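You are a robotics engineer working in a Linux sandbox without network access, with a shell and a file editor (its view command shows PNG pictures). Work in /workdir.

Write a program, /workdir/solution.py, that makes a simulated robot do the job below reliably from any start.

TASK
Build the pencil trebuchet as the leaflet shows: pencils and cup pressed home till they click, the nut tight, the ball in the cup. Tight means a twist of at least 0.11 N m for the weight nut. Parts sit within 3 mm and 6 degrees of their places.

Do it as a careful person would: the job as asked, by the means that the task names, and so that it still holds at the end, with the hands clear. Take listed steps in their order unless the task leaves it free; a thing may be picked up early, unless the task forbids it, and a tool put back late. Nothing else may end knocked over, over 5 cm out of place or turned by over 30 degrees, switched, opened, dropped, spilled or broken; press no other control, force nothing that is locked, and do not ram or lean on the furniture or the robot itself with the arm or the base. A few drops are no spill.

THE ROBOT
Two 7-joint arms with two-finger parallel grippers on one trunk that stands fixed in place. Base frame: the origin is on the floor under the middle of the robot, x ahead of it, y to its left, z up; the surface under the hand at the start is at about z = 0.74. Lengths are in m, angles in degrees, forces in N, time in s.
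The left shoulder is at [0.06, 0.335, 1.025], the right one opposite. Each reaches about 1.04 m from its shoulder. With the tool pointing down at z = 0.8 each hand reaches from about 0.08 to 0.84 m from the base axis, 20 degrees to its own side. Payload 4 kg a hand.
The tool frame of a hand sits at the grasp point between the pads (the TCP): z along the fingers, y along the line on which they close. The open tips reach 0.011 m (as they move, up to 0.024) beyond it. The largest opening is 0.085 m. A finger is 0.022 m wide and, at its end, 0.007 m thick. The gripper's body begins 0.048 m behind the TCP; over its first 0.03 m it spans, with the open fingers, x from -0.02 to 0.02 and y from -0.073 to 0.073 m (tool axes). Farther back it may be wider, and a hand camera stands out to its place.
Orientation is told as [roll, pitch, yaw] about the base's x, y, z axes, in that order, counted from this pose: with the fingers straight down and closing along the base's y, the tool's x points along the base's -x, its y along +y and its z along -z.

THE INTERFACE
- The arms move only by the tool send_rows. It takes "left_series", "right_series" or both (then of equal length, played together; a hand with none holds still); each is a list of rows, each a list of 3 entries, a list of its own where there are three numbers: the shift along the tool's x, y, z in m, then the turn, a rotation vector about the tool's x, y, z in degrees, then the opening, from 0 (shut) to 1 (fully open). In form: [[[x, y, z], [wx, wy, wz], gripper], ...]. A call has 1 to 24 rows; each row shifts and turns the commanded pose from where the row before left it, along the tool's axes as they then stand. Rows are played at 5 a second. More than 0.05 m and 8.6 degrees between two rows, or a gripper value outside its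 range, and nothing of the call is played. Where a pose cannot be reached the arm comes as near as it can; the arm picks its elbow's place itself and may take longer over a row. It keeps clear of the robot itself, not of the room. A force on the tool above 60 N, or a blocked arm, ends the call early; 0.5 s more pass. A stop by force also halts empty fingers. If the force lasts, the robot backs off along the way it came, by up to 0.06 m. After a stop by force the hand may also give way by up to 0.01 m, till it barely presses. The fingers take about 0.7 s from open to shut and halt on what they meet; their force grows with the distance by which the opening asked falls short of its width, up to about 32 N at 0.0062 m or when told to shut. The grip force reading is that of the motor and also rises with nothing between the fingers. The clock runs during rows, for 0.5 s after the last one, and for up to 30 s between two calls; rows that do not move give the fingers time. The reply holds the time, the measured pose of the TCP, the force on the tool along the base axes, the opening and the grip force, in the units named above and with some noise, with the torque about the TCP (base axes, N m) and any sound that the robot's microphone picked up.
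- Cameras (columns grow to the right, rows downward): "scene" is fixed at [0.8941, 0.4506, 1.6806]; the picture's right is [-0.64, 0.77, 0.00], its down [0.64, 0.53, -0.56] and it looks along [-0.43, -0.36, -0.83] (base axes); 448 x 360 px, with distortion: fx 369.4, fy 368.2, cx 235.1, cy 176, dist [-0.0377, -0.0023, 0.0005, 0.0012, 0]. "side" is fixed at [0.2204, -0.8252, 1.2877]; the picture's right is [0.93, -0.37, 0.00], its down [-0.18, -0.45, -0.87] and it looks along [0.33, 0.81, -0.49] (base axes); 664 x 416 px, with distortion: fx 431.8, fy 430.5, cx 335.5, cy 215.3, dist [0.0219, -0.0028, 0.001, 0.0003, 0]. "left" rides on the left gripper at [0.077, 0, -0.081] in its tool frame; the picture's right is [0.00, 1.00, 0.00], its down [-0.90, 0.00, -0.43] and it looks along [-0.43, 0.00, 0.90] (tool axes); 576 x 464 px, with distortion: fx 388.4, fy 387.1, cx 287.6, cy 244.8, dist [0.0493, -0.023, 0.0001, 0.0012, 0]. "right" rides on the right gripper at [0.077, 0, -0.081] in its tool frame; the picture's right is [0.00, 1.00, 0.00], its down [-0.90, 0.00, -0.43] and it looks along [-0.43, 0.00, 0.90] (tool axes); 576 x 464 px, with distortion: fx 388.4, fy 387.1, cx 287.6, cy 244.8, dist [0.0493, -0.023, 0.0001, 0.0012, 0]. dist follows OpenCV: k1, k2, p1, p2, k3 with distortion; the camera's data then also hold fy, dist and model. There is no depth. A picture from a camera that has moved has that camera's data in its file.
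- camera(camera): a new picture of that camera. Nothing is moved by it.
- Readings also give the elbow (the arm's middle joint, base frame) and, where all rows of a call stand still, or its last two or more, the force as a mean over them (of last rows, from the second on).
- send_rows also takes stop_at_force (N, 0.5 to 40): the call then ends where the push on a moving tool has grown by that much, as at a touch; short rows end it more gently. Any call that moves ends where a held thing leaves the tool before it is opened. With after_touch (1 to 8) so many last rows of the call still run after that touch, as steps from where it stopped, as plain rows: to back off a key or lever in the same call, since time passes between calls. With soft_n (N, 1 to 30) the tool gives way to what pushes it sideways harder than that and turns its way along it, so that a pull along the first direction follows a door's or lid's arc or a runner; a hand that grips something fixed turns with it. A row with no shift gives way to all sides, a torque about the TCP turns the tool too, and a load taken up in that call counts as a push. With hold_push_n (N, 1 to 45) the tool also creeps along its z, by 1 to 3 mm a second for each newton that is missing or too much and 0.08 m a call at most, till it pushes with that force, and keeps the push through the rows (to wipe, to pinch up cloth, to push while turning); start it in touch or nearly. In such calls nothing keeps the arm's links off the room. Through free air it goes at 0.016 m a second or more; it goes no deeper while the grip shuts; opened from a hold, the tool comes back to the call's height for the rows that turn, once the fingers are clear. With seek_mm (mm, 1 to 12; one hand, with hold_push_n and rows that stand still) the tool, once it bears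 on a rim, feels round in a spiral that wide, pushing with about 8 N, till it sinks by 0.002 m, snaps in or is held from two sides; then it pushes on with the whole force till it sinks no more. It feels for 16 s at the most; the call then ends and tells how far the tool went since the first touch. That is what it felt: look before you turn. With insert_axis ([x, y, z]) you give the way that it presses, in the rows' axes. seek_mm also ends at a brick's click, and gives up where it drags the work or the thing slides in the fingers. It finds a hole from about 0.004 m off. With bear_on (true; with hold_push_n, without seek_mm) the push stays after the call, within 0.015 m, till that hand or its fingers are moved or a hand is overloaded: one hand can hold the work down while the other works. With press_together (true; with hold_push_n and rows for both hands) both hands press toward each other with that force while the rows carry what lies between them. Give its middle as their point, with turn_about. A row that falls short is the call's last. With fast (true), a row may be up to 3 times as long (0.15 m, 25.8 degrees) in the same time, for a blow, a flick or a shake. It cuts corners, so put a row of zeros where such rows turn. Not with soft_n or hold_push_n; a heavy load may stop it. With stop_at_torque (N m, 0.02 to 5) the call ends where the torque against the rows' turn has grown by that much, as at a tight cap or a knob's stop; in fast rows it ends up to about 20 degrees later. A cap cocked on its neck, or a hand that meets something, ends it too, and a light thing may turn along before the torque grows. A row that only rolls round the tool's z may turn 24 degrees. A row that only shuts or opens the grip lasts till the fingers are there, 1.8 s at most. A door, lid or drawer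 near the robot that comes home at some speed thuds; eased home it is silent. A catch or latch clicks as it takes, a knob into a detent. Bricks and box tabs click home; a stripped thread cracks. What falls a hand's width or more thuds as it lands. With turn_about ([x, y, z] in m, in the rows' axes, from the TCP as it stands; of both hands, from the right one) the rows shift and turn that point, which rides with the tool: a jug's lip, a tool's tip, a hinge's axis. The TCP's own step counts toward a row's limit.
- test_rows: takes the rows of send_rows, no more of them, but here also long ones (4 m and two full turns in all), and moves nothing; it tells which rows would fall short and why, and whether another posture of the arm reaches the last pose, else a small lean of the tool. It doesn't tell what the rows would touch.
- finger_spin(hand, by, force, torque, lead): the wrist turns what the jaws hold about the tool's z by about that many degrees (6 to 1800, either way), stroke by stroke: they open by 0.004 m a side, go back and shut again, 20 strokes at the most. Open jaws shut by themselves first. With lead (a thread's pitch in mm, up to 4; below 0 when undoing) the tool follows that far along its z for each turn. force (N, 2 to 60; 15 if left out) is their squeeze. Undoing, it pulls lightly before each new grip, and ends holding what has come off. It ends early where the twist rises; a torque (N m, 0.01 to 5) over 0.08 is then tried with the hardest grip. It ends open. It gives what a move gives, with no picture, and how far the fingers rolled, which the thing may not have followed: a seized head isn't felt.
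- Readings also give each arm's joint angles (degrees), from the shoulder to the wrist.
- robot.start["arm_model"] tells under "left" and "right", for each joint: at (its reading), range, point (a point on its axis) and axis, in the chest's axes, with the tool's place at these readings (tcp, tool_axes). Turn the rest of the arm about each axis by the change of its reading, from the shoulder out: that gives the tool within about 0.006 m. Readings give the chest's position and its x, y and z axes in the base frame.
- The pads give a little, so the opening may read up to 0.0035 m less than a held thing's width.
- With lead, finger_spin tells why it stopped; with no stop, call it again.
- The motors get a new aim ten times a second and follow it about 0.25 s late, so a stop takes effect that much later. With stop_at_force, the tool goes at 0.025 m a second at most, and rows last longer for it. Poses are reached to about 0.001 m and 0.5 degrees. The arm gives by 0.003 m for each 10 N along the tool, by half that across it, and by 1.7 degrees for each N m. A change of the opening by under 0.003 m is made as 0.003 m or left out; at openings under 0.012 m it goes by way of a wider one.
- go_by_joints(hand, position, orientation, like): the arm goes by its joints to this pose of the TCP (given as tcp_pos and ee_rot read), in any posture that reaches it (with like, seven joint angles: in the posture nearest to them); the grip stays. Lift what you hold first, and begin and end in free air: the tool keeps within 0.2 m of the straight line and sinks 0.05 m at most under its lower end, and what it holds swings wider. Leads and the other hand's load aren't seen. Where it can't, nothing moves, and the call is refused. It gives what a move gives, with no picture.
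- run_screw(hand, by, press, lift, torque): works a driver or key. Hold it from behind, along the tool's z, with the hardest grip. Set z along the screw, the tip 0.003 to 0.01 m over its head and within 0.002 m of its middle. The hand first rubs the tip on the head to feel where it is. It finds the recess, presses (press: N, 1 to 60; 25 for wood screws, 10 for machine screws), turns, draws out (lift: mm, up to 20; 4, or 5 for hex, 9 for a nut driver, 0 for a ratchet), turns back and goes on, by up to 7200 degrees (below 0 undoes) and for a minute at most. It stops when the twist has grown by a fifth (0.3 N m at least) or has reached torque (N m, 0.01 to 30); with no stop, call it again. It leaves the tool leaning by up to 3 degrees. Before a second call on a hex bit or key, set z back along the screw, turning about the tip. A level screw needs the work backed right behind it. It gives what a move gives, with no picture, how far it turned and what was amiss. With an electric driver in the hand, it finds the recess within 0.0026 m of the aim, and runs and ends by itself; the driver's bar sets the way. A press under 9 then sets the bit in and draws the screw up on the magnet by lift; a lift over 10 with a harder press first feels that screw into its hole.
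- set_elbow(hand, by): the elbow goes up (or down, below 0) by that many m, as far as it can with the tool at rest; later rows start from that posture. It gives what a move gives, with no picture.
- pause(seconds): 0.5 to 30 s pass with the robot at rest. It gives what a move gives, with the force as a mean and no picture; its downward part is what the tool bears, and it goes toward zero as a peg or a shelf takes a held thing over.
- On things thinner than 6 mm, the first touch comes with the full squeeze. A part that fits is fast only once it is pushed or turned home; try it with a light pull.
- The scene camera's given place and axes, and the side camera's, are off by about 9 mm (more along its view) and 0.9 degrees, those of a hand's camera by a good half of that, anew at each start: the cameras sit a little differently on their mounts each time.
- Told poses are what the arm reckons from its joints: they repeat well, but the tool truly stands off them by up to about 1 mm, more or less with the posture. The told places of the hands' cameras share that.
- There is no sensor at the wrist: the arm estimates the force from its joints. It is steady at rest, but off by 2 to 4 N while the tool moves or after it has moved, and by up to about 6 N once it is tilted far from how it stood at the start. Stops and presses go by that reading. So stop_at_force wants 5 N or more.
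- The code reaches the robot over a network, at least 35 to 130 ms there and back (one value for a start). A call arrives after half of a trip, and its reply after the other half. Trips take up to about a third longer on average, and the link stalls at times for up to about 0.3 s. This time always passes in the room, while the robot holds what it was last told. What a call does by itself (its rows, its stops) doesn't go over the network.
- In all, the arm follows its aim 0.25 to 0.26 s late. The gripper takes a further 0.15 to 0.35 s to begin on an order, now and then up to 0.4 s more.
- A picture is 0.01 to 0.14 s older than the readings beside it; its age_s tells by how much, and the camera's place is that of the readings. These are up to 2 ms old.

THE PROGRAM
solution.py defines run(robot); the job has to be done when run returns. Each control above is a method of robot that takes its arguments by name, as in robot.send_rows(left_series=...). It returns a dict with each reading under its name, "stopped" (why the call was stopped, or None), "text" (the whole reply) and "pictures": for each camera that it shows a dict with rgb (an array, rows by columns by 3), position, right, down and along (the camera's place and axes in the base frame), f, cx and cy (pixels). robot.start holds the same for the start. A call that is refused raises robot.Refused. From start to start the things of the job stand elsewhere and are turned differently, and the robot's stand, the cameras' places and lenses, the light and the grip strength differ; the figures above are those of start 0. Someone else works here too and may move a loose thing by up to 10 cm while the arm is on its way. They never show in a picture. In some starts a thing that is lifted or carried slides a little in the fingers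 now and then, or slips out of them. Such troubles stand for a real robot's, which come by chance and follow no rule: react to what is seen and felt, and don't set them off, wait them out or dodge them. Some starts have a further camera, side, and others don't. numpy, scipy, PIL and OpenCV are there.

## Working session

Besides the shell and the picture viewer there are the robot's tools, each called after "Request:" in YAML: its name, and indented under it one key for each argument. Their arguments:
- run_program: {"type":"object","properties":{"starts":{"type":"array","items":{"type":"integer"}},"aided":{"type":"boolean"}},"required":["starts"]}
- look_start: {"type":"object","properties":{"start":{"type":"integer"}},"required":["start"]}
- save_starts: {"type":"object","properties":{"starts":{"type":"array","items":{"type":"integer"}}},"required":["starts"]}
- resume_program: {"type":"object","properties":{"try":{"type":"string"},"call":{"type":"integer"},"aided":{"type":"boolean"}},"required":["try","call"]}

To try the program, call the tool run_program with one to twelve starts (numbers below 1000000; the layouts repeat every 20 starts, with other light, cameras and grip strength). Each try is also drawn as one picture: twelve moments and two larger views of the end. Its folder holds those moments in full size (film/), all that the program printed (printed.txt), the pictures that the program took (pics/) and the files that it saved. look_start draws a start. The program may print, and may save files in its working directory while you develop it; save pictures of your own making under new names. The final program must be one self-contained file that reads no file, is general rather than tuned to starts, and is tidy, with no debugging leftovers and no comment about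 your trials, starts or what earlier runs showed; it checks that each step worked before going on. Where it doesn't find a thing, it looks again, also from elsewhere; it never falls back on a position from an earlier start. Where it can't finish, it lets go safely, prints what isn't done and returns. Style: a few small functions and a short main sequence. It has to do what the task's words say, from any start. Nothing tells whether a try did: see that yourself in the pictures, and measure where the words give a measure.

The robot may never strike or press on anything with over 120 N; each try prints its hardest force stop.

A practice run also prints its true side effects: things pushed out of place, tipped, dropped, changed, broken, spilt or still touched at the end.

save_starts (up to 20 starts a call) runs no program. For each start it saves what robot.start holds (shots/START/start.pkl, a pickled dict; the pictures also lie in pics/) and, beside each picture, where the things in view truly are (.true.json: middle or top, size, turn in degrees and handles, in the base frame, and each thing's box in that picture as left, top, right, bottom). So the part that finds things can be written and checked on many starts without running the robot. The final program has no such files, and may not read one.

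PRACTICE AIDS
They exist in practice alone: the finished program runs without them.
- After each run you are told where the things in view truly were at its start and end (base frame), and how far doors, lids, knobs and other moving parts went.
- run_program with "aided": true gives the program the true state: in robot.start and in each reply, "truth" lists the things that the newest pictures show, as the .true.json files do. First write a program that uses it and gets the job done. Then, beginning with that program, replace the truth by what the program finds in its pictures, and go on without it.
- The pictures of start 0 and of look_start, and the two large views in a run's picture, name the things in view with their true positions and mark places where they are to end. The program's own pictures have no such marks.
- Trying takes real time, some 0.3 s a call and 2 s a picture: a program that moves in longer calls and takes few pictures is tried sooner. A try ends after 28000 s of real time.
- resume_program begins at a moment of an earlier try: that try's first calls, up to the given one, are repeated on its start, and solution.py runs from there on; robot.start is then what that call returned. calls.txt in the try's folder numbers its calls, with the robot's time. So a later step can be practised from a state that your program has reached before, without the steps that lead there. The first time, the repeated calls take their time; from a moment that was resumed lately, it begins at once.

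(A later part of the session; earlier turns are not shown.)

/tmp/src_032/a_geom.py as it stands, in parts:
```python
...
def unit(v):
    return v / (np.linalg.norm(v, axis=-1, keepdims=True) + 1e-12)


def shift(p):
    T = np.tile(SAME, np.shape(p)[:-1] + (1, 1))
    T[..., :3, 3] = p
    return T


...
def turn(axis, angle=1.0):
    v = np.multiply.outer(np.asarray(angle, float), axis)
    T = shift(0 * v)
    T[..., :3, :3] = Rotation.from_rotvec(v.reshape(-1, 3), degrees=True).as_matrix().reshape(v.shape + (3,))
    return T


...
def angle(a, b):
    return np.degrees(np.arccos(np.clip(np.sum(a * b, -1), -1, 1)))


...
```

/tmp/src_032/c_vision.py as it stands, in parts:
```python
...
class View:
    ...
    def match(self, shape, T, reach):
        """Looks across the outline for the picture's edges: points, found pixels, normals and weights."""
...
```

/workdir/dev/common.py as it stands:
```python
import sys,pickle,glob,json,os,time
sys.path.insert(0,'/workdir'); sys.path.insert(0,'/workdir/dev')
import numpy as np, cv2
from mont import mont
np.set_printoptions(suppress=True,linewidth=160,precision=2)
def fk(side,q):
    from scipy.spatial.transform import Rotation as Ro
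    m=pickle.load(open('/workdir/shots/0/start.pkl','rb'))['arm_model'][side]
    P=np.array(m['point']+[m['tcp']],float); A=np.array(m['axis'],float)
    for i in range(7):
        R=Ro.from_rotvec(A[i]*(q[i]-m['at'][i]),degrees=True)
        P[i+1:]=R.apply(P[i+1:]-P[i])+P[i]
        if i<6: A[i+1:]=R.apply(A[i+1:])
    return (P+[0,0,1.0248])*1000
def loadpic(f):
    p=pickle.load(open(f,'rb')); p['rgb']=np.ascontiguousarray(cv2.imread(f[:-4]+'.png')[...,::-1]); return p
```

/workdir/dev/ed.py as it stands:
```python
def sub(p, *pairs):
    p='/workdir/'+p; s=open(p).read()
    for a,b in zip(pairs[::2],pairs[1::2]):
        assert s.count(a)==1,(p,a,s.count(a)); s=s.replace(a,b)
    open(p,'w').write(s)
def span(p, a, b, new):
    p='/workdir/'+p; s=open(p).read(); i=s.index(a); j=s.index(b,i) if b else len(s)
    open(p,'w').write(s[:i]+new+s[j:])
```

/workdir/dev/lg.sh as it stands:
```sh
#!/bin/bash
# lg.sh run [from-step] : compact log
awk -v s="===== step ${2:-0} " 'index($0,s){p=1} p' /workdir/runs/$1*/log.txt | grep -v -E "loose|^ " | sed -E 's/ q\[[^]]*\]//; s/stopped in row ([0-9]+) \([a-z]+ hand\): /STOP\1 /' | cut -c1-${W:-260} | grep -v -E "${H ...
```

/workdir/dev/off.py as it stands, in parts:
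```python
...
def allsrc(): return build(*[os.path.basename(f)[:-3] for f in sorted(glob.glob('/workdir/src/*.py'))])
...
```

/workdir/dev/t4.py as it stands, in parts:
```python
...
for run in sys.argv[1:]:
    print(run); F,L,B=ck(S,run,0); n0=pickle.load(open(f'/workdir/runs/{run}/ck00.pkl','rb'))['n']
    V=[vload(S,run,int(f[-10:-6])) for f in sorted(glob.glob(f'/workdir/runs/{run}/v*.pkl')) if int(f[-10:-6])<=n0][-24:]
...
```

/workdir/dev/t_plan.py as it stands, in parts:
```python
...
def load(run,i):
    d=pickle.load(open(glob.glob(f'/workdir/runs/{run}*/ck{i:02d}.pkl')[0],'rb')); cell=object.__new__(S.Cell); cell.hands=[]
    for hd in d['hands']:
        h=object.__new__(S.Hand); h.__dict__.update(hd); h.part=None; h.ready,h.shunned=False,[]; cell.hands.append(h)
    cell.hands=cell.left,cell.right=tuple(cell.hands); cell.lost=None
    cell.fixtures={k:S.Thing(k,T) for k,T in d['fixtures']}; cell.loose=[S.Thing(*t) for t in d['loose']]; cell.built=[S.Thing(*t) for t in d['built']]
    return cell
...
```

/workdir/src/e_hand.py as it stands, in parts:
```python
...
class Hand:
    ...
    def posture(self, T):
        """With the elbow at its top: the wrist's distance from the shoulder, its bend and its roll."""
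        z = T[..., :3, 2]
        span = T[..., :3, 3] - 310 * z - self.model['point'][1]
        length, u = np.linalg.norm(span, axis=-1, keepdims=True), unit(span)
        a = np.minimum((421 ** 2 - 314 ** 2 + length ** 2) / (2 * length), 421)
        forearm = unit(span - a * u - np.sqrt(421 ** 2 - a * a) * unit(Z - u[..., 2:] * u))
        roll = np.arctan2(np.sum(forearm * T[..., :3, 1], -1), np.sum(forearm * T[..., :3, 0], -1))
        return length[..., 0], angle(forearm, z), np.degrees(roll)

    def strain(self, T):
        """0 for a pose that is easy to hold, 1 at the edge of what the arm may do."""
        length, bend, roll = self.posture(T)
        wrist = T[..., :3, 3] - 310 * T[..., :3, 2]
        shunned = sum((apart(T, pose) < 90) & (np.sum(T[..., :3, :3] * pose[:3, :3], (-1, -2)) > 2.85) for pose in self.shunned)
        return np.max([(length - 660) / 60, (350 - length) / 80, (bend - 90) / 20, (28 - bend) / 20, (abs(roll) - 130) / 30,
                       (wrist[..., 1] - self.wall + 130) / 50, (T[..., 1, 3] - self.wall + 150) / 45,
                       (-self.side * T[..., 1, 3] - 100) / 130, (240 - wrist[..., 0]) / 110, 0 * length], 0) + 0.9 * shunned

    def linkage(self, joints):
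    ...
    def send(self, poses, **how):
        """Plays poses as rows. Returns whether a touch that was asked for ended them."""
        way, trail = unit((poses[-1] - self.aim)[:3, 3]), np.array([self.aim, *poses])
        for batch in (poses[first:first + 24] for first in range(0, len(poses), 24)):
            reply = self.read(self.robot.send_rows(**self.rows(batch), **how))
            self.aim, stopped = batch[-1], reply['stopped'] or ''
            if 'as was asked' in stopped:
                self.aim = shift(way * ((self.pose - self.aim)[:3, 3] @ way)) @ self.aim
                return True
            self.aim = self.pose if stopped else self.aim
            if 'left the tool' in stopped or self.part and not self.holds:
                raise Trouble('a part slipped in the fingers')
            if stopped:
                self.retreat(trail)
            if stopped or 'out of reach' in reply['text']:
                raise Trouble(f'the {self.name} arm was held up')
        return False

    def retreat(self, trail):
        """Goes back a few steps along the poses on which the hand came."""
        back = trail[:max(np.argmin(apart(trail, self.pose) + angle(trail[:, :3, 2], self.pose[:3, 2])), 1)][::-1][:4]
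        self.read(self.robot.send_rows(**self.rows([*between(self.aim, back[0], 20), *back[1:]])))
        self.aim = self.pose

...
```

Request:
run_program:
  starts: [81,82,83,85,71,57]

```text
start 81: the program ran to its end; ended at 1621 s after 978 calls; force stops 0; side effects: none; picture: runs/038_start81/film.png
truly, at the start (base frame, m): trebuchet base middle [0.493, -0.014, 0.751], turned -90.0 degrees; pencil grip middle [0.609, 0.286, 0.748], turned 91.0 degrees; pencil grip middle [0.598, 0.114, 0.757], turned 41.0 degrees; pencil grip middle [0.525, 0.22, 0.766], turned -115.0 degrees; pencil grip middle [0.308, -0.055, 0.757], turned -62.0 degrees; cross brace middle [0.425, 0.302, 0.762], turned 1.0 degrees; bearing block middle [0.37, 0.069, 0.759], turned -39.0 degrees; cross brace middle [0.37, 0.301, 0.762], turned 1.0 degrees; bearing block middle [0.329, 0.396, 0.766], turned 73.0 degrees; red prop middle [0.56, -0.373, 0.835], turned -90.0 degrees; throwing arm middle [0.446, -0.243, 0.79], turned 0.0 degrees; steel weight middle [0.412, -0.207, 0.753], turned -123.0 degrees; steel weight middle [0.337, -0.468, 0.744], turned 100.0 degrees; steel weight middle [0.582, -0.468, 0.744], turned -12.0 degrees; cork ball middle [0.368, -0.143, 0.751], turned 58.0 degrees; green pencil middle [0.551, 0.351, 0.838], turned -89.0 degrees
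truly, at the end (base frame, m): trebuchet base middle [0.493, -0.014, 0.751], turned -90.0 degrees; pencil grip middle [0.535, -0.038, 0.779], turned -103.0 degrees; pencil grip middle [0.451, 0.011, 0.779], turned 36.0 degrees; pencil grip middle [0.451, -0.037, 0.779], turned -158.0 degrees; pencil grip middle [0.535, 0.01, 0.779], turned -47.0 degrees; cross brace middle [0.493, -0.037, 0.801], turned 89.0 degrees; bearing block middle [0.534, -0.014, 0.923], turned -90.0 degrees; cross brace middle [0.493, 0.01, 0.801], turned 89.0 degrees; bearing block middle [0.45, -0.013, 0.923], turned -91.0 degrees; red prop middle [0.493, -0.084, 0.841], turned -63.0 degrees; throwing arm middle [0.493, 0.021, 0.956], turned -91.0 degrees; steel weight middle [0.491, -0.084, 0.955], turned -114.0 degrees; steel weight middle [0.491, -0.084, 0.964], turned 154.0 degrees; steel weight middle [0.491, -0.083, 0.946], turned 26.0 degrees; cork ball middle [0.496, 0.134, 0.955], turned 50.0 degrees; green pencil middle [0.535, -0.038, 0.834], turned -136.0 degrees
Try 1 to fit the grip: the fingers missed the grip.
The trebuchet is built.
step 20 calls 978 t 1620.8 cpu 108

start 82: the program ran to its end; ended at 1867 s after 1098 calls; force stops 0; side effects: none; picture: runs/038_start82/film.png
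truly, at the start (base frame, m): trebuchet base middle [0.415, 0.022, 0.751], turned -90.0 degrees; pencil grip middle [0.565, 0.296, 0.757], turned 90.0 degrees; pencil grip middle [0.528, 0.123, 0.757], turned -48.0 degrees; pencil grip middle [0.517, 0.003, 0.757], turned -30.0 degrees; pencil grip middle [0.595, 0.379, 0.757], turned 33.0 degrees; cross brace middle [0.388, 0.328, 0.762], turned 0.0 degrees; bearing block middle [0.44, 0.441, 0.749], turned 10.0 degrees; cross brace middle [0.333, 0.328, 0.762], turned 0.0 degrees; bearing block middle [0.254, 0.232, 0.768], turned -49.0 degrees; red prop middle [0.502, -0.304, 0.835], turned -88.0 degrees; throwing arm middle [0.384, -0.178, 0.79], turned 2.0 degrees; steel weight middle [0.308, -0.07, 0.744], turned 83.0 degrees; steel weight middle [0.547, -0.217, 0.75], turned 131.0 degrees; steel weight middle [0.254, -0.426, 0.744], turned -45.0 degrees; cork ball middle [0.233, -0.02, 0.751], turned 115.0 degrees; green pencil middle [0.515, 0.376, 0.838], turned -90.0 degrees
truly, at the end (base frame, m): trebuchet base middle [0.416, 0.022, 0.751], turned -90.0 degrees; pencil grip middle [0.373, -0.002, 0.779], turned 45.0 degrees; pencil grip middle [0.373, 0.046, 0.779], turned -25.0 degrees; pencil grip middle [0.457, -0.002, 0.779], turned -56.0 degrees; pencil grip middle [0.457, 0.046, 0.779], turned -21.0 degrees; cross brace middle [0.415, -0.002, 0.801], turned 90.0 degrees; bearing block middle [0.374, 0.022, 0.923], turned -90.0 degrees; cross brace middle [0.416, 0.046, 0.801], turned 90.0 degrees; bearing block middle [0.458, 0.023, 0.923], turned -90.0 degrees; red prop middle [0.416, -0.048, 0.841], turned -63.0 degrees; throwing arm middle [0.416, 0.057, 0.955], turned -90.0 degrees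; steel weight middle [0.417, -0.047, 0.946], turned 102.0 degrees; steel weight middle [0.416, -0.047, 0.955], turned 159.0 degrees; steel weight middle [0.416, -0.047, 0.964], turned 16.0 degrees; cork ball middle [0.416, 0.175, 0.955], turned 161.0 degrees; green pencil middle [0.457, -0.002, 0.834], turned -136.0 degrees
Try 1 to fit the grip: the fingers missed the grip.
Try 1 to fit the block: a part slipped in the fingers.
Try 1 to fit the cup: the place for the cup was not to be seen.
The trebuchet is built.
step 20 calls 1098 t 1866.8 cpu 135

start 83: the program ran to its end; ended at 1835 s after 1110 calls; force stops 0; side effects: none; picture: runs/038_start83/film.png
truly, at the start (base frame, m): trebuchet base middle [0.565, -0.028, 0.751], turned -90.0 degrees; pencil grip middle [0.534, 0.344, 0.766], turned 19.0 degrees; pencil grip middle [0.698, 0.305, 0.748], turned -92.0 degrees; pencil grip middle [0.42, 0.403, 0.757], turned -165.0 degrees; pencil grip middle [0.419, 0.136, 0.766], turned -5.0 degrees; cross brace middle [0.516, 0.264, 0.762], turned 3.0 degrees; bearing block middle [0.797, 0.284, 0.759], turned -123.0 degrees; cross brace middle [0.462, 0.261, 0.762], turned 3.0 degrees; bearing block middle [0.437, 0.068, 0.759], turned -165.0 degrees; red prop middle [0.66, -0.373, 0.835], turned -90.0 degrees; throwing arm middle [0.546, -0.243, 0.79], turned 0.0 degrees; steel weight middle [0.741, -0.345, 0.744], turned 180.0 degrees; steel weight middle [0.425, -0.055, 0.744], turned -177.0 degrees; steel weight middle [0.587, -0.294, 0.753], turned -179.0 degrees; cork ball middle [0.792, -0.431, 0.751], turned -144.0 degrees; green pencil middle [0.641, 0.319, 0.838], turned -87.0 degrees
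truly, at the end (base frame, m): trebuchet base middle [0.565, -0.028, 0.751], turned -90.0 degrees; pencil grip middle [0.524, -0.004, 0.779], turned -54.0 degrees; pencil grip middle [0.608, -0.052, 0.779], turned 15.0 degrees; pencil grip middle [0.524, -0.052, 0.779], turned 136.0 degrees; pencil grip middle [0.607, -0.004, 0.779], turned 22.0 degrees; cross brace middle [0.566, -0.005, 0.801], turned 90.0 degrees; bearing block middle [0.523, -0.028, 0.923], turned 91.0 degrees; cross brace middle [0.566, -0.052, 0.801], turned 90.0 degrees; bearing block middle [0.607, -0.027, 0.923], turned -89.0 degrees; red prop middle [0.566, -0.098, 0.841], turned -62.0 degrees; throwing arm middle [0.565, 0.006, 0.955], turned -89.0 degrees; steel weight middle [0.567, -0.097, 0.955], turned -156.0 degrees; steel weight middle [0.567, -0.097, 0.946], turned 168.0 degrees; steel weight middle [0.567, -0.098, 0.964], turned -155.0 degrees; cork ball middle [0.562, 0.118, 0.955], turned -104.0 degrees; green pencil middle [0.608, -0.052, 0.834], turned -120.0 degrees
Try 1 to fit the grip: the left arm was held up.
Try 1 to fit the ball: the place for the ball was not to be seen.
Try 2 to fit the ball: the place for the ball was not to be seen.
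Try 3 to fit the ball: the place for the ball was not to be seen.
Try 4 to fit the ball: the ball is not in its place.
The trebuchet is built.
step 20 calls 1110 t 1835.3 cpu 134

start 85: the program ran to its end; ended at 1566 s after 936 calls; force stops 0; side effects: none; picture: runs/038_start85/film.png
truly, at the start (base frame, m): trebuchet base middle [0.419, 0.064, 0.751], turned -92.0 degrees; pencil grip middle [0.59, 0.306, 0.757], turned 148.0 degrees; pencil grip middle [0.495, 0.22, 0.757], turned 152.0 degrees; pencil grip middle [0.262, 0.18, 0.757], turned -9.0 degrees; pencil grip middle [0.556, 0.031, 0.757], turned -131.0 degrees; cross brace middle [0.388, 0.378, 0.762], turned 0.0 degrees; bearing block middle [0.292, 0.107, 0.759], turned -106.0 degrees; cross brace middle [0.333, 0.378, 0.762], turned 0.0 degrees; bearing block middle [0.281, -0.042, 0.759], turned 8.0 degrees; red prop middle [0.51, -0.273, 0.835], turned -90.0 degrees; throwing arm middle [0.396, -0.143, 0.79], turned 0.0 degrees; steel weight middle [0.309, -0.104, 0.753], turned -13.0 degrees; steel weight middle [0.662, -0.226, 0.744], turned 93.0 degrees; steel weight middle [0.488, -0.221, 0.753], turned -31.0 degrees; cork ball middle [0.403, -0.403, 0.751], turned -169.0 degrees; green pencil middle [0.515, 0.426, 0.838], turned -90.0 degrees
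truly, at the end (base frame, m): trebuchet base middle [0.419, 0.064, 0.751], turned -92.0 degrees; pencil grip middle [0.376, 0.042, 0.779], turned 96.0 degrees; pencil grip middle [0.378, 0.089, 0.779], turned 167.0 degrees; pencil grip middle [0.461, 0.039, 0.779], turned 12.0 degrees; pencil grip middle [0.462, 0.087, 0.779], turned -120.0 degrees; cross brace middle [0.419, 0.041, 0.801], turned 88.0 degrees; bearing block middle [0.377, 0.066, 0.923], turned -91.0 degrees; cross brace middle [0.42, 0.088, 0.801], turned 88.0 degrees; bearing block middle [0.462, 0.063, 0.923], turned 88.0 degrees; red prop middle [0.417, -0.006, 0.841], turned -65.0 degrees; throwing arm middle [0.42, 0.099, 0.956], turned -92.0 degrees; steel weight middle [0.418, -0.005, 0.955], turned 1.0 degrees; steel weight middle [0.417, -0.005, 0.964], turned 124.0 degrees; steel weight middle [0.418, -0.006, 0.946], turned 1.0 degrees; cork ball middle [0.423, 0.214, 0.955], turned -80.0 degrees; green pencil middle [0.46, 0.039, 0.834], turned -137.0 degrees
The trebuchet is built.
step 20 calls 936 t 1566.0 cpu 106

start 71: the program ran to its end; ended at 1590 s after 964 calls; force stops 0; side effects: none; picture: runs/038_start71/film.png
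truly, at the start (base frame, m): trebuchet base middle [0.53, -0.007, 0.751], turned -89.0 degrees; pencil grip middle [0.59, 0.148, 0.766], turned -9.0 degrees; pencil grip middle [0.403, 0.007, 0.757], turned 6.0 degrees; pencil grip middle [0.675, 0.169, 0.748], turned -99.0 degrees; pencil grip middle [0.644, 0.244, 0.766], turned 22.0 degrees; cross brace middle [0.488, 0.278, 0.762], turned 0.0 degrees; bearing block middle [0.397, 0.061, 0.759], turned -4.0 degrees; cross brace middle [0.433, 0.278, 0.762], turned 0.0 degrees; bearing block middle [0.377, -0.091, 0.759], turned 120.0 degrees; red prop middle [0.598, -0.382, 0.835], turned -90.0 degrees; throwing arm middle [0.484, -0.252, 0.79], turned 0.0 degrees; steel weight middle [0.434, -0.213, 0.753], turned 44.0 degrees; steel weight middle [0.745, -0.428, 0.744], turned 54.0 degrees; steel weight middle [0.369, -0.245, 0.753], turned 27.0 degrees; cork ball middle [0.483, -0.471, 0.751], turned 142.0 degrees; green pencil middle [0.615, 0.326, 0.838], turned -90.0 degrees
truly, at the end (base frame, m): trebuchet base middle [0.53, -0.007, 0.751], turned -89.0 degrees; pencil grip middle [0.488, -0.032, 0.779], turned -63.0 degrees; pencil grip middle [0.487, 0.016, 0.779], turned 8.0 degrees; pencil grip middle [0.573, -0.03, 0.779], turned 61.0 degrees; pencil grip middle [0.572, 0.019, 0.779], turned -30.0 degrees; cross brace middle [0.531, -0.03, 0.801], turned 91.0 degrees; bearing block middle [0.488, -0.007, 0.923], turned -89.0 degrees; cross brace middle [0.53, 0.018, 0.801], turned 92.0 degrees; bearing block middle [0.573, -0.005, 0.923], turned 92.0 degrees; red prop middle [0.533, -0.076, 0.841], turned -60.0 degrees; throwing arm middle [0.53, 0.028, 0.955], turned -88.0 degrees; steel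 weight middle [0.533, -0.075, 0.946], turned 56.0 degrees; steel weight middle [0.533, -0.076, 0.964], turned 93.0 degrees; steel weight middle [0.533, -0.076, 0.955], turned 29.0 degrees; cork ball middle [0.526, 0.141, 0.955], turned 121.0 degrees; green pencil middle [0.573, -0.03, 0.834], turned -119.0 degrees
The trebuchet is built.
step 20 calls 964 t 1589.9 cpu 119

start 57: the program ran to its end; ended at 1599 s after 903 calls; force stops 0; side effects: none; picture: runs/038_start57/film.png
truly, at the start (base frame, m): trebuchet base middle [0.415, 0.022, 0.751], turned -90.0 degrees; pencil grip middle [0.255, 0.225, 0.766], turned -103.0 degrees; pencil grip middle [0.243, 0.156, 0.757], turned -38.0 degrees; pencil grip middle [0.517, 0.021, 0.757], turned 74.0 degrees; pencil grip middle [0.451, 0.407, 0.766], turned 54.0 degrees; cross brace middle [0.388, 0.328, 0.762], turned 0.0 degrees; bearing block middle [0.297, 0.079, 0.759], turned -126.0 degrees; cross brace middle [0.333, 0.328, 0.762], turned 0.0 degrees; bearing block middle [0.541, 0.107, 0.759], turned -92.0 degrees; red prop middle [0.51, -0.323, 0.835], turned -90.0 degrees; throwing arm middle [0.396, -0.193, 0.79], turned 0.0 degrees; steel weight middle [0.297, -0.092, 0.744], turned -120.0 degrees; steel weight middle [0.624, -0.347, 0.744], turned 50.0 degrees; steel weight middle [0.331, -0.442, 0.744], turned -105.0 degrees; cork ball middle [0.437, -0.33, 0.76], turned 89.0 degrees; green pencil middle [0.515, 0.376, 0.838], turned -90.0 degrees
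truly, at the end (base frame, m): trebuchet base middle [0.415, 0.022, 0.751], turned -90.0 degrees; pencil grip middle [0.457, -0.002, 0.779], turned -97.0 degrees; pencil grip middle [0.457, 0.046, 0.779], turned -43.0 degrees; pencil grip middle [0.373, -0.002, 0.779], turned 124.0 degrees; pencil grip middle [0.373, 0.047, 0.779], turned -12.0 degrees; cross brace middle [0.415, -0.002, 0.802], turned 91.0 degrees; bearing block middle [0.373, 0.023, 0.923], turned -90.0 degrees; cross brace middle [0.415, 0.046, 0.801], turned 90.0 degrees; bearing block middle [0.457, 0.023, 0.923], turned -90.0 degrees; red prop middle [0.416, -0.048, 0.841], turned -61.0 degrees; throwing arm middle [0.415, 0.057, 0.955], turned -90.0 degrees; steel weight middle [0.416, -0.047, 0.955], turned -104.0 degrees; steel weight middle [0.415, -0.047, 0.946], turned 88.0 degrees; steel weight middle [0.415, -0.046, 0.964], turned -69.0 degrees; cork ball middle [0.413, 0.173, 0.955], turned 149.0 degrees; green pencil middle [0.457, -0.002, 0.834], turned -135.0 degrees
The trebuchet is built.
step 20 calls 903 t 1599.3 cpu 112
```

```bash
cd /workdir/dev; cat > tr.sh <<'E'
#!/bin/bash
# tr.sh run pattern before after
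HIDE=xxx W=${W:-200} ./lg.sh $1 | grep -v -E "set_|\] test" | grep -B${3:-6} -A${4:-1} -m${5:-1} "TROUBLE.*$2"; echo
E
chmod +x tr.sh; ./tr.sh 038_start81 missed 8; ./tr.sh 038_start82 missed 8; ./tr.sh 038_start82 "place for" 7;  ./tr.sh 038_start83 "held up" 5; ./lg.sh 038_start83 19 | grep -E "locate|follow|TROUBLE" | cut -c1-150
```

```text
[336] send l18 [525. 220.5 856.4] r[0. 0. -151.4] F[0. -2. -0.7] w45.9 g0.0 | 
[338] locate 0338_l grip 1 merit 0.86 at [525.3 220. 766. ] d [-0. 0.2 -0. ] rot [-0. -0. 0.1]
[339] send l5 [524.8 220.5 835.8] r[0. -0.1 -151.3] F[-1.3 -1.8 -2.1] w23.9 g0.1 | 
[340] send l4 [525.2 220.2 835.8] r[0. 0. -151.3] F[-0.6 -2.3 0.5] w23.9 g0.0 | 
[341] send l9 force=8 [525. 219.8 800.3] r[0. -0.1 -151.3] F[0.8 -1.5 0.6] w23.9 g0.0 | 
[342] send l1 [525.2 219.9 799.5] r[0. 0. -151.2] F[0.3 -2. -0.4] w15.5 g0.0 | STOP1 the held thing left the tool; the commanded pose is now the measured one
[342] TROUBLE a part slipped in the fingers
[343] send l1 [525.1 219.9 799.5] r[0. 0. -151.2] F[0.3 -2.1 -0.4] w15.5 g0.1 | 
[343] TROUBLE the fingers missed the grip
[344] send l1 [525.1 219.9 799.5] r[0. 0. -151.2] F[0.3 -2.1 -0.4] w25.7 g0.0 | 

[299] send l9 force=8 [596.3 379.3 784.7] r[0. 0. -151.2] F[1.3 0.7 1.5] w24.0 g0.0 | 
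[300] send l1 [596.3 379.4 784.9] r[0.1 0.1 -151.3] F[1.3 0.6 1.4] w14.0 g8.9 | 
[301] send l1 [596.3 379.4 785.1] r[0. 0.1 -151.3] F[1.4 0.7 1.8] w14.9 g0.2 | STOP1 the held thing left the tool; the commanded pose is now the measured one
[301] TROUBLE a part slipped in the fingers
[302] send l1 [596.4 379.3 785.2] r[0.1 0.1 -151.3] F[1.6 0.7 2. ] w11.6 g24.0 | 
[303] send l1 [596.2 379.3 785.2] r[0. 0.1 -151.3] F[1.5 0.6 2. ] w12.4 g18.9 | 
[304] send l1 [596.2 379.3 785.2] r[0. 0.1 -151.3] F[1.6 0.5 1.8] w15.9 g0.1 | STOP1 the held thing left the tool; the commanded pose is now the measured one
[304] TROUBLE a part slipped in the fingers
[304] TROUBLE the fingers missed the grip
[305] send l1 [596.2 379.3 785.2] r[0. 0.1 -151.3] F[1.7 0.5 1.8] w25.9 g0.0 | 

[997] send l1 [536.4 -88.4 772.4] r[-0.1 0. -135. ] F[1.6 -1.7 1.5] w29.7 g17.7 | 
[998] send l1 [536.4 -88.4 772.3] r[-0.1 0. -135. ] F[1.6 -1.6 1.4] w29.7 g17.1 | 
[1000] send l20 [412.8 170.7 993.6] r[0.1 0.1 -118.4] F[1.8 -3. -0.5] w29.7 g17.7 | 
[1002] follow 1002_l cup 1 merit 0.61 at [412.4 170. 970.4] d [-0.5 -0.8 0.1] rot [-0.3 0.2 -0. ]
[1002] locate 1002_l arm 1 merit 0.34 at [415.1 58.1 955.6] d [0.7 2.4 0. ] rot [-0. 0. -0.]
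[1004] send l8 [366.8 21.3 1109.8] r[-0.2 20.4 -148.8] F[1.1 -0.6 0. ] w29.7 g17.5 | 
[1008] send l4 [412.8 -9.6 1104.6] r[0.1 30.6 -149. ] F[0.3 0.4 -0.4] w29.7 g18.0 | 
[1010] TROUBLE the place for the cup was not to be seen
[1011] send l1 [412.7 -9.2 1104.6] r[0.1 30.6 -149. ] F[0.1 0.4 -0.3] w29.7 g17.9 | 

[431] send l6 force=6 [642.3 404. 779.4] r[0.6 -45.4 -0.6] F[-1.3 4.6 -0.1] w14.8 g3.5 | the left upper arm leant on something, up to 25 N
[432] send l1 [641.7 404.3 777.1] r[0.4 -45.1 -0.1] F[0.4 4.9 -0.4] w25.0 g0.0 | the left upper arm leant on something, up to 24 N
[433] send l1 [641.7 404.2 777. ] r[0.4 -45.1 -0.1] F[0.3 4.8 -0.3] w25.0 g0.0 | the left upper arm leant on something, up to 13 N
[434] send l4 [614.4 387.5 798.5] r[0. -44.5 -1.2] F[-1.1 3.7 -0.6] w25.0 g0.1 | the left upper arm leant on something, up to 58 N / hardest press of base, trunk or arm so far: 54 N / stops so far: 1 
[435] send l4 [637.8 401.3 799.4] r[1.9 -46.4 -2.6] F[-0.3 2.5 -0.6] w25.0 g0.0 | the left upper arm leant on something, up to 73 N / hardest press of base, trunk or arm so far: 71 N / stops so far: 2
[435] TROUBLE the left arm was held up
[436] send l1 [637.8 401.3 799.5] r[2. -46.4 -2.6] F[-0.3 2.4 -0.6] w34.7 g0.1 | hardest press of base, trunk or arm so far: 71 N / stops so far: 2

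[972] locate 0972_r ball 1 merit 0.87 at [791.3 -431.2 750.9] d [-0.2 -0.1 0. ] rot [0. -0. 0.]
[984] follow 0984_r ball 1 merit 0.74 at [565. 121.8 988.2] d [-0.6 -0.7 -0.2] rot [-0.1 0.1 0. ]
[984] locate 0984_r arm 2 merit 0.29 at [565.4 62.1 950.4] d [-0.6 -1. 0. ] rot [0. 0. -0.1]
[992] TROUBLE the place for the ball was not to be seen
[998] follow 0998_r ball 1 merit 0.76 at [567.3 122.5 988.1] d [-0. 0.1 0.1] rot [-0.1 0.1 0. ]
[998] locate 0998_r arm 2 merit 0.30 at [565.3 62.9 949.9] d [-1.5 -0.1 0. ] rot [0. -0. 0.]
[1006] TROUBLE the place for the ball was not to be seen
[1012] follow 1012_r ball 1 merit 0.78 at [567.7 122.1 987.5] d [0. 0. 0.1] rot [-0.1 0.1 0. ]
[1012] locate 1012_r arm 2 merit 0.30 at [564.7 61.6 949.9] d [-2.1 -1.4 0. ] rot [0. -0. -0.]
[1020] TROUBLE the place for the ball was not to be seen
[1052] locate 1052_r ball 1 merit 0.87 at [791.6 -430.8 750.8] d [-0.2 0.1 0. ] rot [0. 0. 0.]
[1063] follow 1063_r ball 1 merit 0.72 at [566.9 121.6 987.9] d [-0.8 -0.6 0.2] rot [-0.1 0.2 -0. ]
[1063] locate 1063_r arm 2 merit 0.35 at [565.2 62.7 949.9] d [-1.7 -0.5 0. ] rot [0. 0. -0.2]
[1072] locate 1072_r arm 2 merit 0.54 at [565.8 62.8 949.9] d [0.6 0.1 0. ] rot [0. -0. 0.6]
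[1072] locate 1072_r ball 1 merit 0.44 at [563.2 117.3 954.8] d [-1.9 -2.9 0.3] rot [0. 0. 0.]
[1072] TROUBLE the ball is not in its place
[1094] locate 1094_r block 2 merit 0.76 at [565.5 -28.6 922.2] d [-0.3 0.1 0.2] rot [0. -0. 0.2]
[1094] locate 1094_r arm 1 merit 0.65 at [567.1 5.8 955.7] d [2.1 0.2 -0.1] rot [0. 0. -0.]
[1108] locate 1108_r block 2 merit 0.77 at [565.4 -28.4 922.3] d [-0.1 0.1 0.1] rot [0. -0. -0.1]
[1108] locate 1108_r arm 1 merit 0.64 at [565.7 5.7 955.8] d [0.7 0.1 -0.1] rot [0. 0. -0.1]
```

```bash
cd /workdir/dev; grep -c -E "leant|struck|bump" ../runs/03*/log.txt | grep -v ":0"; awk '/^\[41[0-9]\]|^\[42[0-9]\]|^\[43[0-9]\]/' ../runs/038_start83/log.txt | cut -c1-260; ls ../runs/038_start83/film | head -20; sed -n '425,432p' ../runs/038_start83/calls.txt | cut -c1-200
```

```text
../runs/031_start62/log.txt:23
../runs/038_start83/log.txt:6
[410] send l24 [658.3 347.2 806.1] r[0. 45.2 -89.7] F[-0.7 0.2 0.1] w46.0 g0.2 q[40 73 54 63 -7 68 -99] | 
[411] send l2 [658.3 347.3 806. ] r[-0.2 45.1 -89.9] F[-0.5 0.1 -0.2] w46.0 g0.1 | 
[412] set_ hand=left by=0.1 [658.2 347.4 806.1] r[-0.1 45.1 -89.9] F[-1.4 -3.9 -1.1] w46.0 g0.1 | left hand out of reach, approached as far as the arm can: row 1
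[414] locate 0414_l grip 1 merit 0.69 at [659.2 405.2 747.9] d [-0.3 -0.3 -0.1] rot [-0. -0. 0.2]
[415] send l5 [658.1 361.9 791.6] r[-0.2 45.1 -89.9] F[1.1 -1.7 -0.9] w24.2 g0.1 | 
[416] send l4 [660. 360.8 792. ] r[-0.2 45.1 -89.9] F[0.7 -1.7 -0.3] w24.2 g0.1 | 
[417] send l4 [659. 361.6 792.3] r[-0.2 45.1 -89.9] F[-1.2 -4.3 1.9] w24.2 g0.2 | 
[418] send l4 [658.9 361.1 791. ] r[-0.2 45.1 -90. ] F[0.3 -1.2 1.1] w24.2 g0.1 | 
[419] send l9 force=8 [659.8 384.7 767. ] r[-0.2 45.1 -89.9] F[-0.6 -4. -0.3] w24.2 g0.0 | 
[420] send l1 [659.8 384.6 767.1] r[-0.2 45.1 -89.9] F[-0.5 -3.9 -0.4] w14.8 g4.1 | 
[421] send l1 [659.8 384.6 767.1] r[-0.2 45.1 -89.9] F[-0.5 -3.9 -0.2] w14.8 g3.9 | 
[423] send l24 [784.3 398.3 801.1] r[-33.3 -15.9 95. ] F[-0.3 1.2 -0.9] w14.8 g3.4 q[-8 56 -19 81 76 31 29] | 
[424] send l12 [639.6 404.4 818. ] r[0.1 -45. -0.1] F[0.1 3.5 -0.1] w14.8 g3.7 | 
[425] set_ hand=left by=0.1 [639.4 404.4 817.8] r[0. -44.9 0.1] F[-1.4 4. -1.6] w14.8 g3.2 | left hand out of reach, approached as far as the arm can: row 1
[426] send l4 [639.9 404.9 808.3] r[0. -44.9 0.1] F[-0.5 2.4 0.6] w14.8 g3.8 | 
[427] send l4 [640.4 405.6 808. ] r[0. -44.9 0.1] F[0.8 1.3 -0.1] w14.8 g3.4 | 
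[428] send l4 [641.2 405.7 806.9] r[0. -44.9 0.1] F[-0.2 2.9 1. ] w14.8 g3.9 | 
[429] send l4 [641.2 405.3 807.4] r[0. -44.9 0.1] F[-0.7 0.2 0.1] w14.8 g3.8 | 
[430] send l7 force=6 [641.4 404.9 781.6] r[0.2 -45.1 -0.1] F[-0.8 2.7 0.7] w14.8 g3.5 | the left upper arm leant on something, up to 8 N
[431] send l6 force=6 [642.3 404. 779.4] r[0.6 -45.4 -0.6] F[-1.3 4.6 -0.1] w14.8 g3.5 | the left upper arm leant on something, up to 25 N
[432] send l1 [641.7 404.3 777.1] r[0.4 -45.1 -0.1] F[0.4 4.9 -0.4] w25.0 g0.0 | the left upper arm leant on something, up to 24 N
[433] send l1 [641.7 404.2 777. ] r[0.4 -45.1 -0.1] F[0.3 4.8 -0.3] w25.0 g0.0 | the left upper arm leant on something, up to 13 N
[434] send l4 [614.4 387.5 798.5] r[0. -44.5 -1.2] F[-1.1 3.7 -0.6] w25.0 g0.1 | the left upper arm leant on something, up to 58 N / hardest press of base, trunk or arm so far: 54 N / stops so far: 1 / stopped in row 4 (left hand): the arm was blocked (upper a
[435] send l4 [637.8 401.3 799.4] r[1.9 -46.4 -2.6] F[-0.3 2.5 -0.6] w25.0 g0.0 | the left upper arm leant on something, up to 73 N / hardest press of base, trunk or arm so far: 71 N / stops so far: 2 / stopped in row 4 (left hand): the arm was blocked (upper 
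[435] TROUBLE the left arm was held up
[436] send l1 [637.8 401.3 799.5] r[2. -46.4 -2.6] F[-0.3 2.4 -0.6] w34.7 g0.1 | hardest press of base, trunk or arm so far: 71 N / stops so far: 2
[437] send l1 [637.8 401.3 799.5] r[2. -46.4 -2.6] F[-0.2 2.3 -0.6] w34.7 g0.0 | hardest press of base, trunk or arm so far: 71 N / stops so far: 2
[438] send l4 [604.6 401.7 830.2] r[2. -46.4 -2.6] F[0.2 4.7 -2.7] w34.7 g0.0 | hardest press of base, trunk or arm so far: 71 N / stops so far: 2
[439] send l8 [606.1 400.3 1068.8] r[1.9 -46.4 -2.6] F[-2.5 3.1 -1.7] w34.7 g0.2 | hardest press of base, trunk or arm so far: 71 N / stops so far: 2
00_0s.png
01_52s.png
02_101s.png
03_143s.png
04_262s.png
05_406s.png
06_632s.png
07_827s.png
08_1022s.png
09_1193s.png
10_1512s.png
11_1835s.png
425 624.0 s set_elbow
426 625.5 s send_rows
427 626.9 s send_rows
428 628.2 s send_rows
429 629.6 s send_rows
430 631.6 s send_rows
431 633.5 s send_rows
432 634.7 s send_rows
```

```bash
cd /workdir; cat > solution.py <<'E'
def run(robot):
    s = robot.start
    print(s['left_joint angles'], s['left_elbow'], s['left_tcp_pos'])
    r = robot.set_elbow(hand='left', by=0.1); print(r['left_joint angles'], r['left_elbow'], r['text'][-300:])
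    r = robot.set_elbow(hand='left', by=0.3); print(r['left_joint angles'], r['left_elbow'])
    robot.camera(camera='scene')
E
```

```text
(no output)
```

Request:
resume_program:
  try: "038_start83"
  call: 424

```text
start 83: the program ran to its end; ended at 625 s after 3 calls; force stops 0; side effects: tb grip1 is still touched; picture: runs/039_start83/film.png
truly, at the start (base frame, m): trebuchet base middle [0.565, -0.028, 0.751], turned -90.0 degrees; pencil grip middle [0.534, 0.344, 0.766], turned 19.0 degrees; pencil grip middle [0.698, 0.305, 0.748], turned -92.0 degrees; pencil grip middle [0.42, 0.403, 0.757], turned -165.0 degrees; pencil grip middle [0.419, 0.136, 0.766], turned -5.0 degrees; cross brace middle [0.516, 0.264, 0.762], turned 3.0 degrees; bearing block middle [0.797, 0.284, 0.759], turned -123.0 degrees; cross brace middle [0.462, 0.261, 0.762], turned 3.0 degrees; bearing block middle [0.437, 0.068, 0.759], turned -165.0 degrees; red prop middle [0.66, -0.373, 0.835], turned -90.0 degrees; throwing arm middle [0.546, -0.243, 0.79], turned 0.0 degrees; steel weight middle [0.741, -0.345, 0.744], turned 180.0 degrees; steel weight middle [0.425, -0.055, 0.744], turned -177.0 degrees; steel weight middle [0.587, -0.294, 0.753], turned -179.0 degrees; cork ball middle [0.792, -0.431, 0.751], turned -144.0 degrees; green pencil middle [0.641, 0.319, 0.838], turned -87.0 degrees
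truly, at the end (base frame, m): trebuchet base middle [0.565, -0.028, 0.751], turned -90.0 degrees; pencil grip middle [0.524, -0.004, 0.779], turned -54.0 degrees; pencil grip middle [0.659, 0.405, 0.797], turned 54.0 degrees; pencil grip middle [0.524, -0.052, 0.779], turned 136.0 degrees; pencil grip middle [0.607, -0.004, 0.779], turned 21.0 degrees; cross brace middle [0.517, 0.264, 0.762], turned 3.0 degrees; bearing block middle [0.797, 0.284, 0.759], turned -123.0 degrees; cross brace middle [0.462, 0.261, 0.762], turned 3.0 degrees; bearing block middle [0.437, 0.068, 0.759], turned -165.0 degrees; red prop middle [0.66, -0.373, 0.835], turned -90.0 degrees; throwing arm middle [0.546, -0.243, 0.79], turned 0.0 degrees; steel weight middle [0.741, -0.345, 0.744], turned 180.0 degrees; steel weight middle [0.425, -0.055, 0.744], turned -177.0 degrees; steel weight middle [0.587, -0.294, 0.753], turned -179.0 degrees; cork ball middle [0.792, -0.431, 0.751], turned -144.0 degrees; green pencil middle [0.607, -0.052, 0.834], turned -120.0 degrees
[-35.1, 47.8, -33.4, 121.0, 160.6, 29.7, 41.8] [0.3091, 0.5129, 1.31] [0.6396, 0.4042, 0.8181]
[-27.7, 44.6, -22.4, 121.4, 173.0, 27.8, 25.0] [0.317, 0.4721, 1.3259] ce: [1.2, 0.5, -0.9]
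right_torque: [-0.12, 0.17, 0.1]
right_grip_width: 0.085
right_grasp_force: 0.1
right_joint angles: [-13.8, 15.5, -5.4, 89.3, 1.5, 75.0, 8.3]
right_elbow: [0.1682, -0.362, 1.4298]
chest position: [-0.0, 0.0, 1.0248]
chest axes: [[1.0, 0.0, 0.0], [0.0, 1.0, 0.0], [0.0, 0.0, 1.0]]
[-27.7, 44.6, -22.4, 121.3, 173.0, 27.8, 25.1] [0.317, 0.4721, 1.3259]
```

```bash
cd /workdir/dev; python3 - <<'E'
from ed import *
sub('src/e_hand.py', '''the wrist's distance from the shoulder, its bend and its roll."""''', '''the wrist's distance from the shoulder, its bend, its roll and the forearm's twist."""''',
'''        return length[..., 0], angle(forearm, z), np.degrees(roll)
''', '''        across = unit(np.cross(Z, u))
        twist = np.arctan2(np.sum(z * across, -1), np.sum(z * np.cross(across, forearm), -1))
        return length[..., 0], angle(forearm, z), np.degrees(roll), np.degrees(twist)
''', "length, bend, roll = self.posture(T)", "length, bend, roll, twist = self.posture(T)",
"(abs(roll) - 130) / 30,\n                       (wrist", "(abs(roll) - 130) / 30,\n                       (abs(twist) - 95) / 35, (wrist",
'''            if stopped:
                self.retreat(trail)
            if stopped or 'out of reach' in reply['text']:
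''', '''            if stopped or 'leant' in reply['text']:
                self.retreat(trail)
            if stopped or 'leant' in reply['text'] or 'out of reach' in reply['text']:
''')
E
cat > t9.py <<'E'
from off import *
import re
S=allsrc(); D=[]
for f in glob.glob('/workdir/runs/03[48]*/log.txt'):
    d=pickle.load(open(f.replace('log.txt','ck00.pkl'),'rb')); H={}
    for hd in d['hands']:
        h=object.__new__(S.Hand); h.__dict__.update(hd); H[h.name[0]]=h
    for l in open(f):
        m=re.match(r'\[(\d+)\] send ([lr])\d+ \[(.*?)\] r\[(.*?)\].*q\[(.*?)\]',l)
        if m:
            p,r,q=(np.array(m[i].split(),float) for i in (3,4,5)); T=S.shift(p)@S.turn(S.Z,r[2])@S.turn(S.Y,r[1])@S.turn(S.X,r[0])@S.DOWN
            h=H[m[2]]; P=h.linkage(q)[1]
            D.append((q[4],h.posture(T)[3],q[5],h.posture(T)[1],q[6],h.posture(T)[2],h.wall-P[3,1],P[3,2],int(m[1]),int(f.split('start')[1][:2])))
D=np.array(D); np.set_printoptions(suppress=True,precision=0)
print(len(D),np.corrcoef(D[:,0],D[:,1])[0,1]); print(D[np.argsort(-abs(D[:,0]))[:8]]); print(D[np.argsort(D[:,6])[:8]]); print(D[np.argsort(D[:,7])[:4]]); print((D[:,2]<15).sum())
E
python3 t9.py
```

```text
1334 -0.07497785240483931
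[[  76.   56.   31.   21.   29.  -38.  205. 1262.  423.   83.]
 [  61.  -29.   63.   40.   84.  113.  765. 1320.  765.   54.]
 [ -60.   36.   48.   31.  -99. -122.  705. 1371.  863.   54.]
 [ -60.   61.   44.   45.   27.   67.  666. 1091.  417.   81.]
 [  59.   10.   44.   27.   75. -119.  358. 1336.  770.   58.]
 [  59.   35.   45.   32.  144. -132. 1230. 1240.  895.   71.]
 [ -58.   35.   50.   32.  -85. -109.  697. 1367.  674.   56.]
 [  56.  -19.   42.   26.   72.  109.  816. 1376.  645.   55.]]
[[  43.  -33.   37.   33.  154.  133.   93. 1321.  290.   83.]
 [  38.   -4.   37.   31.   68. -101.  108. 1320.  405.   83.]
 [  23.  -12.   36.   34.   98. -125.  111. 1324.  451.   83.]
 [  27.    3.   61.   55.   75.  -98.  116. 1345.  338.   55.]
 [  33.   -3.   37.   33.   58.  -87.  127. 1345.  478.   58.]
 [  43.   10.   47.   38.  101. -127.  142. 1350.  614.   82.]
 [  43.  -14.   36.   29.   83. -132.  152. 1325.  396.   81.]
 [  49.   10.   40.   29.   30.  -63.  157. 1359.  653.   82.]]
[[ -60.   61.   44.   45.   27.   67.  666. 1091.  417.   81.]
 [   2.   62.   46.   72. -104.  148.  601. 1121.  634.   82.]
 [   1.   33.   96.  104. -129.  151.  779. 1123.  392.   56.]
 [  -7.   43.   68.   77.  -99.  128.  513. 1143.  410.   83.]]
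2
```

```bash
cd /workdir/dev; cat > t10.py <<'E'
from off import *
S=allsrc(); d=pickle.load(open('/workdir/runs/038_start83/ck00.pkl','rb')); np.set_printoptions(suppress=True,precision=0)
h=object.__new__(S.Hand); h.__dict__.update(d['hands'][0]); print(h.wall)
for q in ([10,30,0,90,0,60,0],[10,30,0,90,50,60,20],[10,30,0,110,-120,40,90],[-20,40,0,120,170,30,-40],[-27.7, 44.6, -22.4, 121.3, 173.0, 27.8, 25.1],[-8,56,-19,81,76,31,29]):
    T,P,_=h.linkage(np.array(q,float)); print(q,np.array(h.posture(T)),h.strain(T).round(2),P[3])
E
python3 t10.py; grep -h "^\[290\]\|^\[291\]" ../runs/038_start83/log.txt | cut -c1-200
```

```text
589.2920757029343
[10, 30, 0, 90, 0, 60, 0] [526.  60.   1.  -0.] 0.0 [ 268.  299. 1389.]
[10, 30, 0, 90, 50, 60, 20] [526.  61. -19.  50.] 0.0 [ 268.  299. 1389.]
[10, 30, 0, 110, -120, 40, 90] [ 431.   40.  -90. -121.] 0.74 [ 268.  299. 1389.]
[-20, 40, 0, 120, 170, 30, -40] [376.  30.  40. 169.] 2.77 [ 312.  428. 1347.]
[-27.7, 44.6, -22.4, 121.3, 173.0, 27.8, 25.1] [ 367.   29.    6. -165.] 1.99 [ 317.  472. 1326.]
[-8, 56, -19, 81, 76, 31, 29] [561.  21. -39.  56.] 0.36 [ 404.  384. 1262.]
[290] send l21 [422.9 164.2 846.2] r[-15. -10.3 -29.7] F[3. 2.3 -0.9] w26.5 g0.0 q[-32 46 -66 118 43 37 154] | 
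[291] set_ hand=left by=0.1 [422.7 163.9 845.8] r[-15. -10.3 -29.6] F[2.2 1.7 1.3] w26.5 g0.1 | left hand out of reach, approached as far as the arm can: row 1
```

```bash
cd /workdir; cat > solution.py <<'E'
def run(robot):
    for i in range(16):
        r = robot.send_rows(left_series=[[[0.002 * (-1) ** i, 0, 0], [0, 0, 0], 0.16]] * 4)
        print(r['left_joint angles'], r['left_elbow'], 'leant' in r['text'])
        if 'leant' in r['text']: break
E
```

```text
(no output)
```

Request:
resume_program:
  try: "038_start83"
  call: 424

```text
start 83: the program ran to its end; ended at 645 s after 16 calls; force stops 0; side effects: tb grip1 is still touched; picture: runs/040_start83/film.png
truly, at the start (base frame, m): trebuchet base middle [0.565, -0.028, 0.751], turned -90.0 degrees; pencil grip middle [0.534, 0.344, 0.766], turned 19.0 degrees; pencil grip middle [0.698, 0.305, 0.748], turned -92.0 degrees; pencil grip middle [0.42, 0.403, 0.757], turned -165.0 degrees; pencil grip middle [0.419, 0.136, 0.766], turned -5.0 degrees; cross brace middle [0.516, 0.264, 0.762], turned 3.0 degrees; bearing block middle [0.797, 0.284, 0.759], turned -123.0 degrees; cross brace middle [0.462, 0.261, 0.762], turned 3.0 degrees; bearing block middle [0.437, 0.068, 0.759], turned -165.0 degrees; red prop middle [0.66, -0.373, 0.835], turned -90.0 degrees; throwing arm middle [0.546, -0.243, 0.79], turned 0.0 degrees; steel weight middle [0.741, -0.345, 0.744], turned 180.0 degrees; steel weight middle [0.425, -0.055, 0.744], turned -177.0 degrees; steel weight middle [0.587, -0.294, 0.753], turned -179.0 degrees; cork ball middle [0.792, -0.431, 0.751], turned -144.0 degrees; green pencil middle [0.641, 0.319, 0.838], turned -87.0 degrees
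truly, at the end (base frame, m): trebuchet base middle [0.565, -0.028, 0.751], turned -90.0 degrees; pencil grip middle [0.524, -0.004, 0.779], turned -54.0 degrees; pencil grip middle [0.659, 0.405, 0.797], turned 54.0 degrees; pencil grip middle [0.524, -0.052, 0.779], turned 136.0 degrees; pencil grip middle [0.607, -0.004, 0.779], turned 21.0 degrees; cross brace middle [0.517, 0.264, 0.762], turned 3.0 degrees; bearing block middle [0.797, 0.284, 0.759], turned -123.0 degrees; cross brace middle [0.462, 0.261, 0.762], turned 3.0 degrees; bearing block middle [0.437, 0.068, 0.759], turned -165.0 degrees; red prop middle [0.66, -0.373, 0.835], turned -90.0 degrees; throwing arm middle [0.546, -0.243, 0.79], turned 0.0 degrees; steel weight middle [0.741, -0.345, 0.744], turned 180.0 degrees; steel weight middle [0.425, -0.055, 0.744], turned -177.0 degrees; steel weight middle [0.587, -0.294, 0.753], turned -179.0 degrees; cork ball middle [0.792, -0.431, 0.751], turned -144.0 degrees; green pencil middle [0.607, -0.052, 0.834], turned -120.0 degrees
[-37.2, 49.5, -36.2, 122.0, 158.9, 31.9, 45.2] [0.3089, 0.5268, 1.3009] False
[-36.7, 48.6, -35.9, 121.0, 157.9, 30.4, 45.5] [0.3069, 0.5232, 1.306] False
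[-37.2, 49.7, -36.3, 122.0, 158.9, 32.1, 45.2] [0.3089, 0.5279, 1.3002] False
[-36.8, 48.7, -35.9, 121.0, 157.9, 30.4, 45.5] [0.307, 0.5229, 1.3049] False
[-37.2, 49.6, -36.3, 122.0, 158.8, 32.0, 45.2] [0.3091, 0.5278, 1.3] False
[-36.8, 48.8, -36.0, 120.9, 157.9, 30.4, 45.6] [0.307, 0.5232, 1.3051] False
[-37.2, 49.6, -36.3, 122.0, 158.8, 32.0, 45.3] [0.309, 0.528, 1.3] False
[-36.8, 48.7, -36.0, 120.8, 157.8, 30.3, 45.7] [0.307, 0.5229, 1.3048] False
[-37.3, 49.5, -36.4, 122.0, 158.8, 31.9, 45.3] [0.3089, 0.5281, 1.3011] False
[-36.8, 48.8, -36.0, 121.0, 157.8, 30.5, 45.7] [0.308, 0.523, 1.305] False
[-37.4, 49.6, -36.4, 122.1, 158.8, 32.1, 45.4] [0.3091, 0.5281, 1.3] False
[-36.9, 48.8, -36.1, 121.0, 157.8, 30.5, 45.7] [0.3067, 0.524, 1.3049] False
[-37.4, 49.6, -36.4, 122.0, 158.8, 32.0, 45.4] [0.3092, 0.529, 1.3001] False
[-36.8, 48.8, -36.1, 120.9, 157.7, 30.5, 45.8] [0.307, 0.5231, 1.3049] False
[-37.3, 49.7, -36.5, 122.0, 158.7, 32.1, 45.5] [0.3093, 0.5279, 1.3] False
[-36.8, 48.8, -36.1, 121.0, 157.7, 30.5, 45.8] [0.307, 0.5241, 1.3049] False
```

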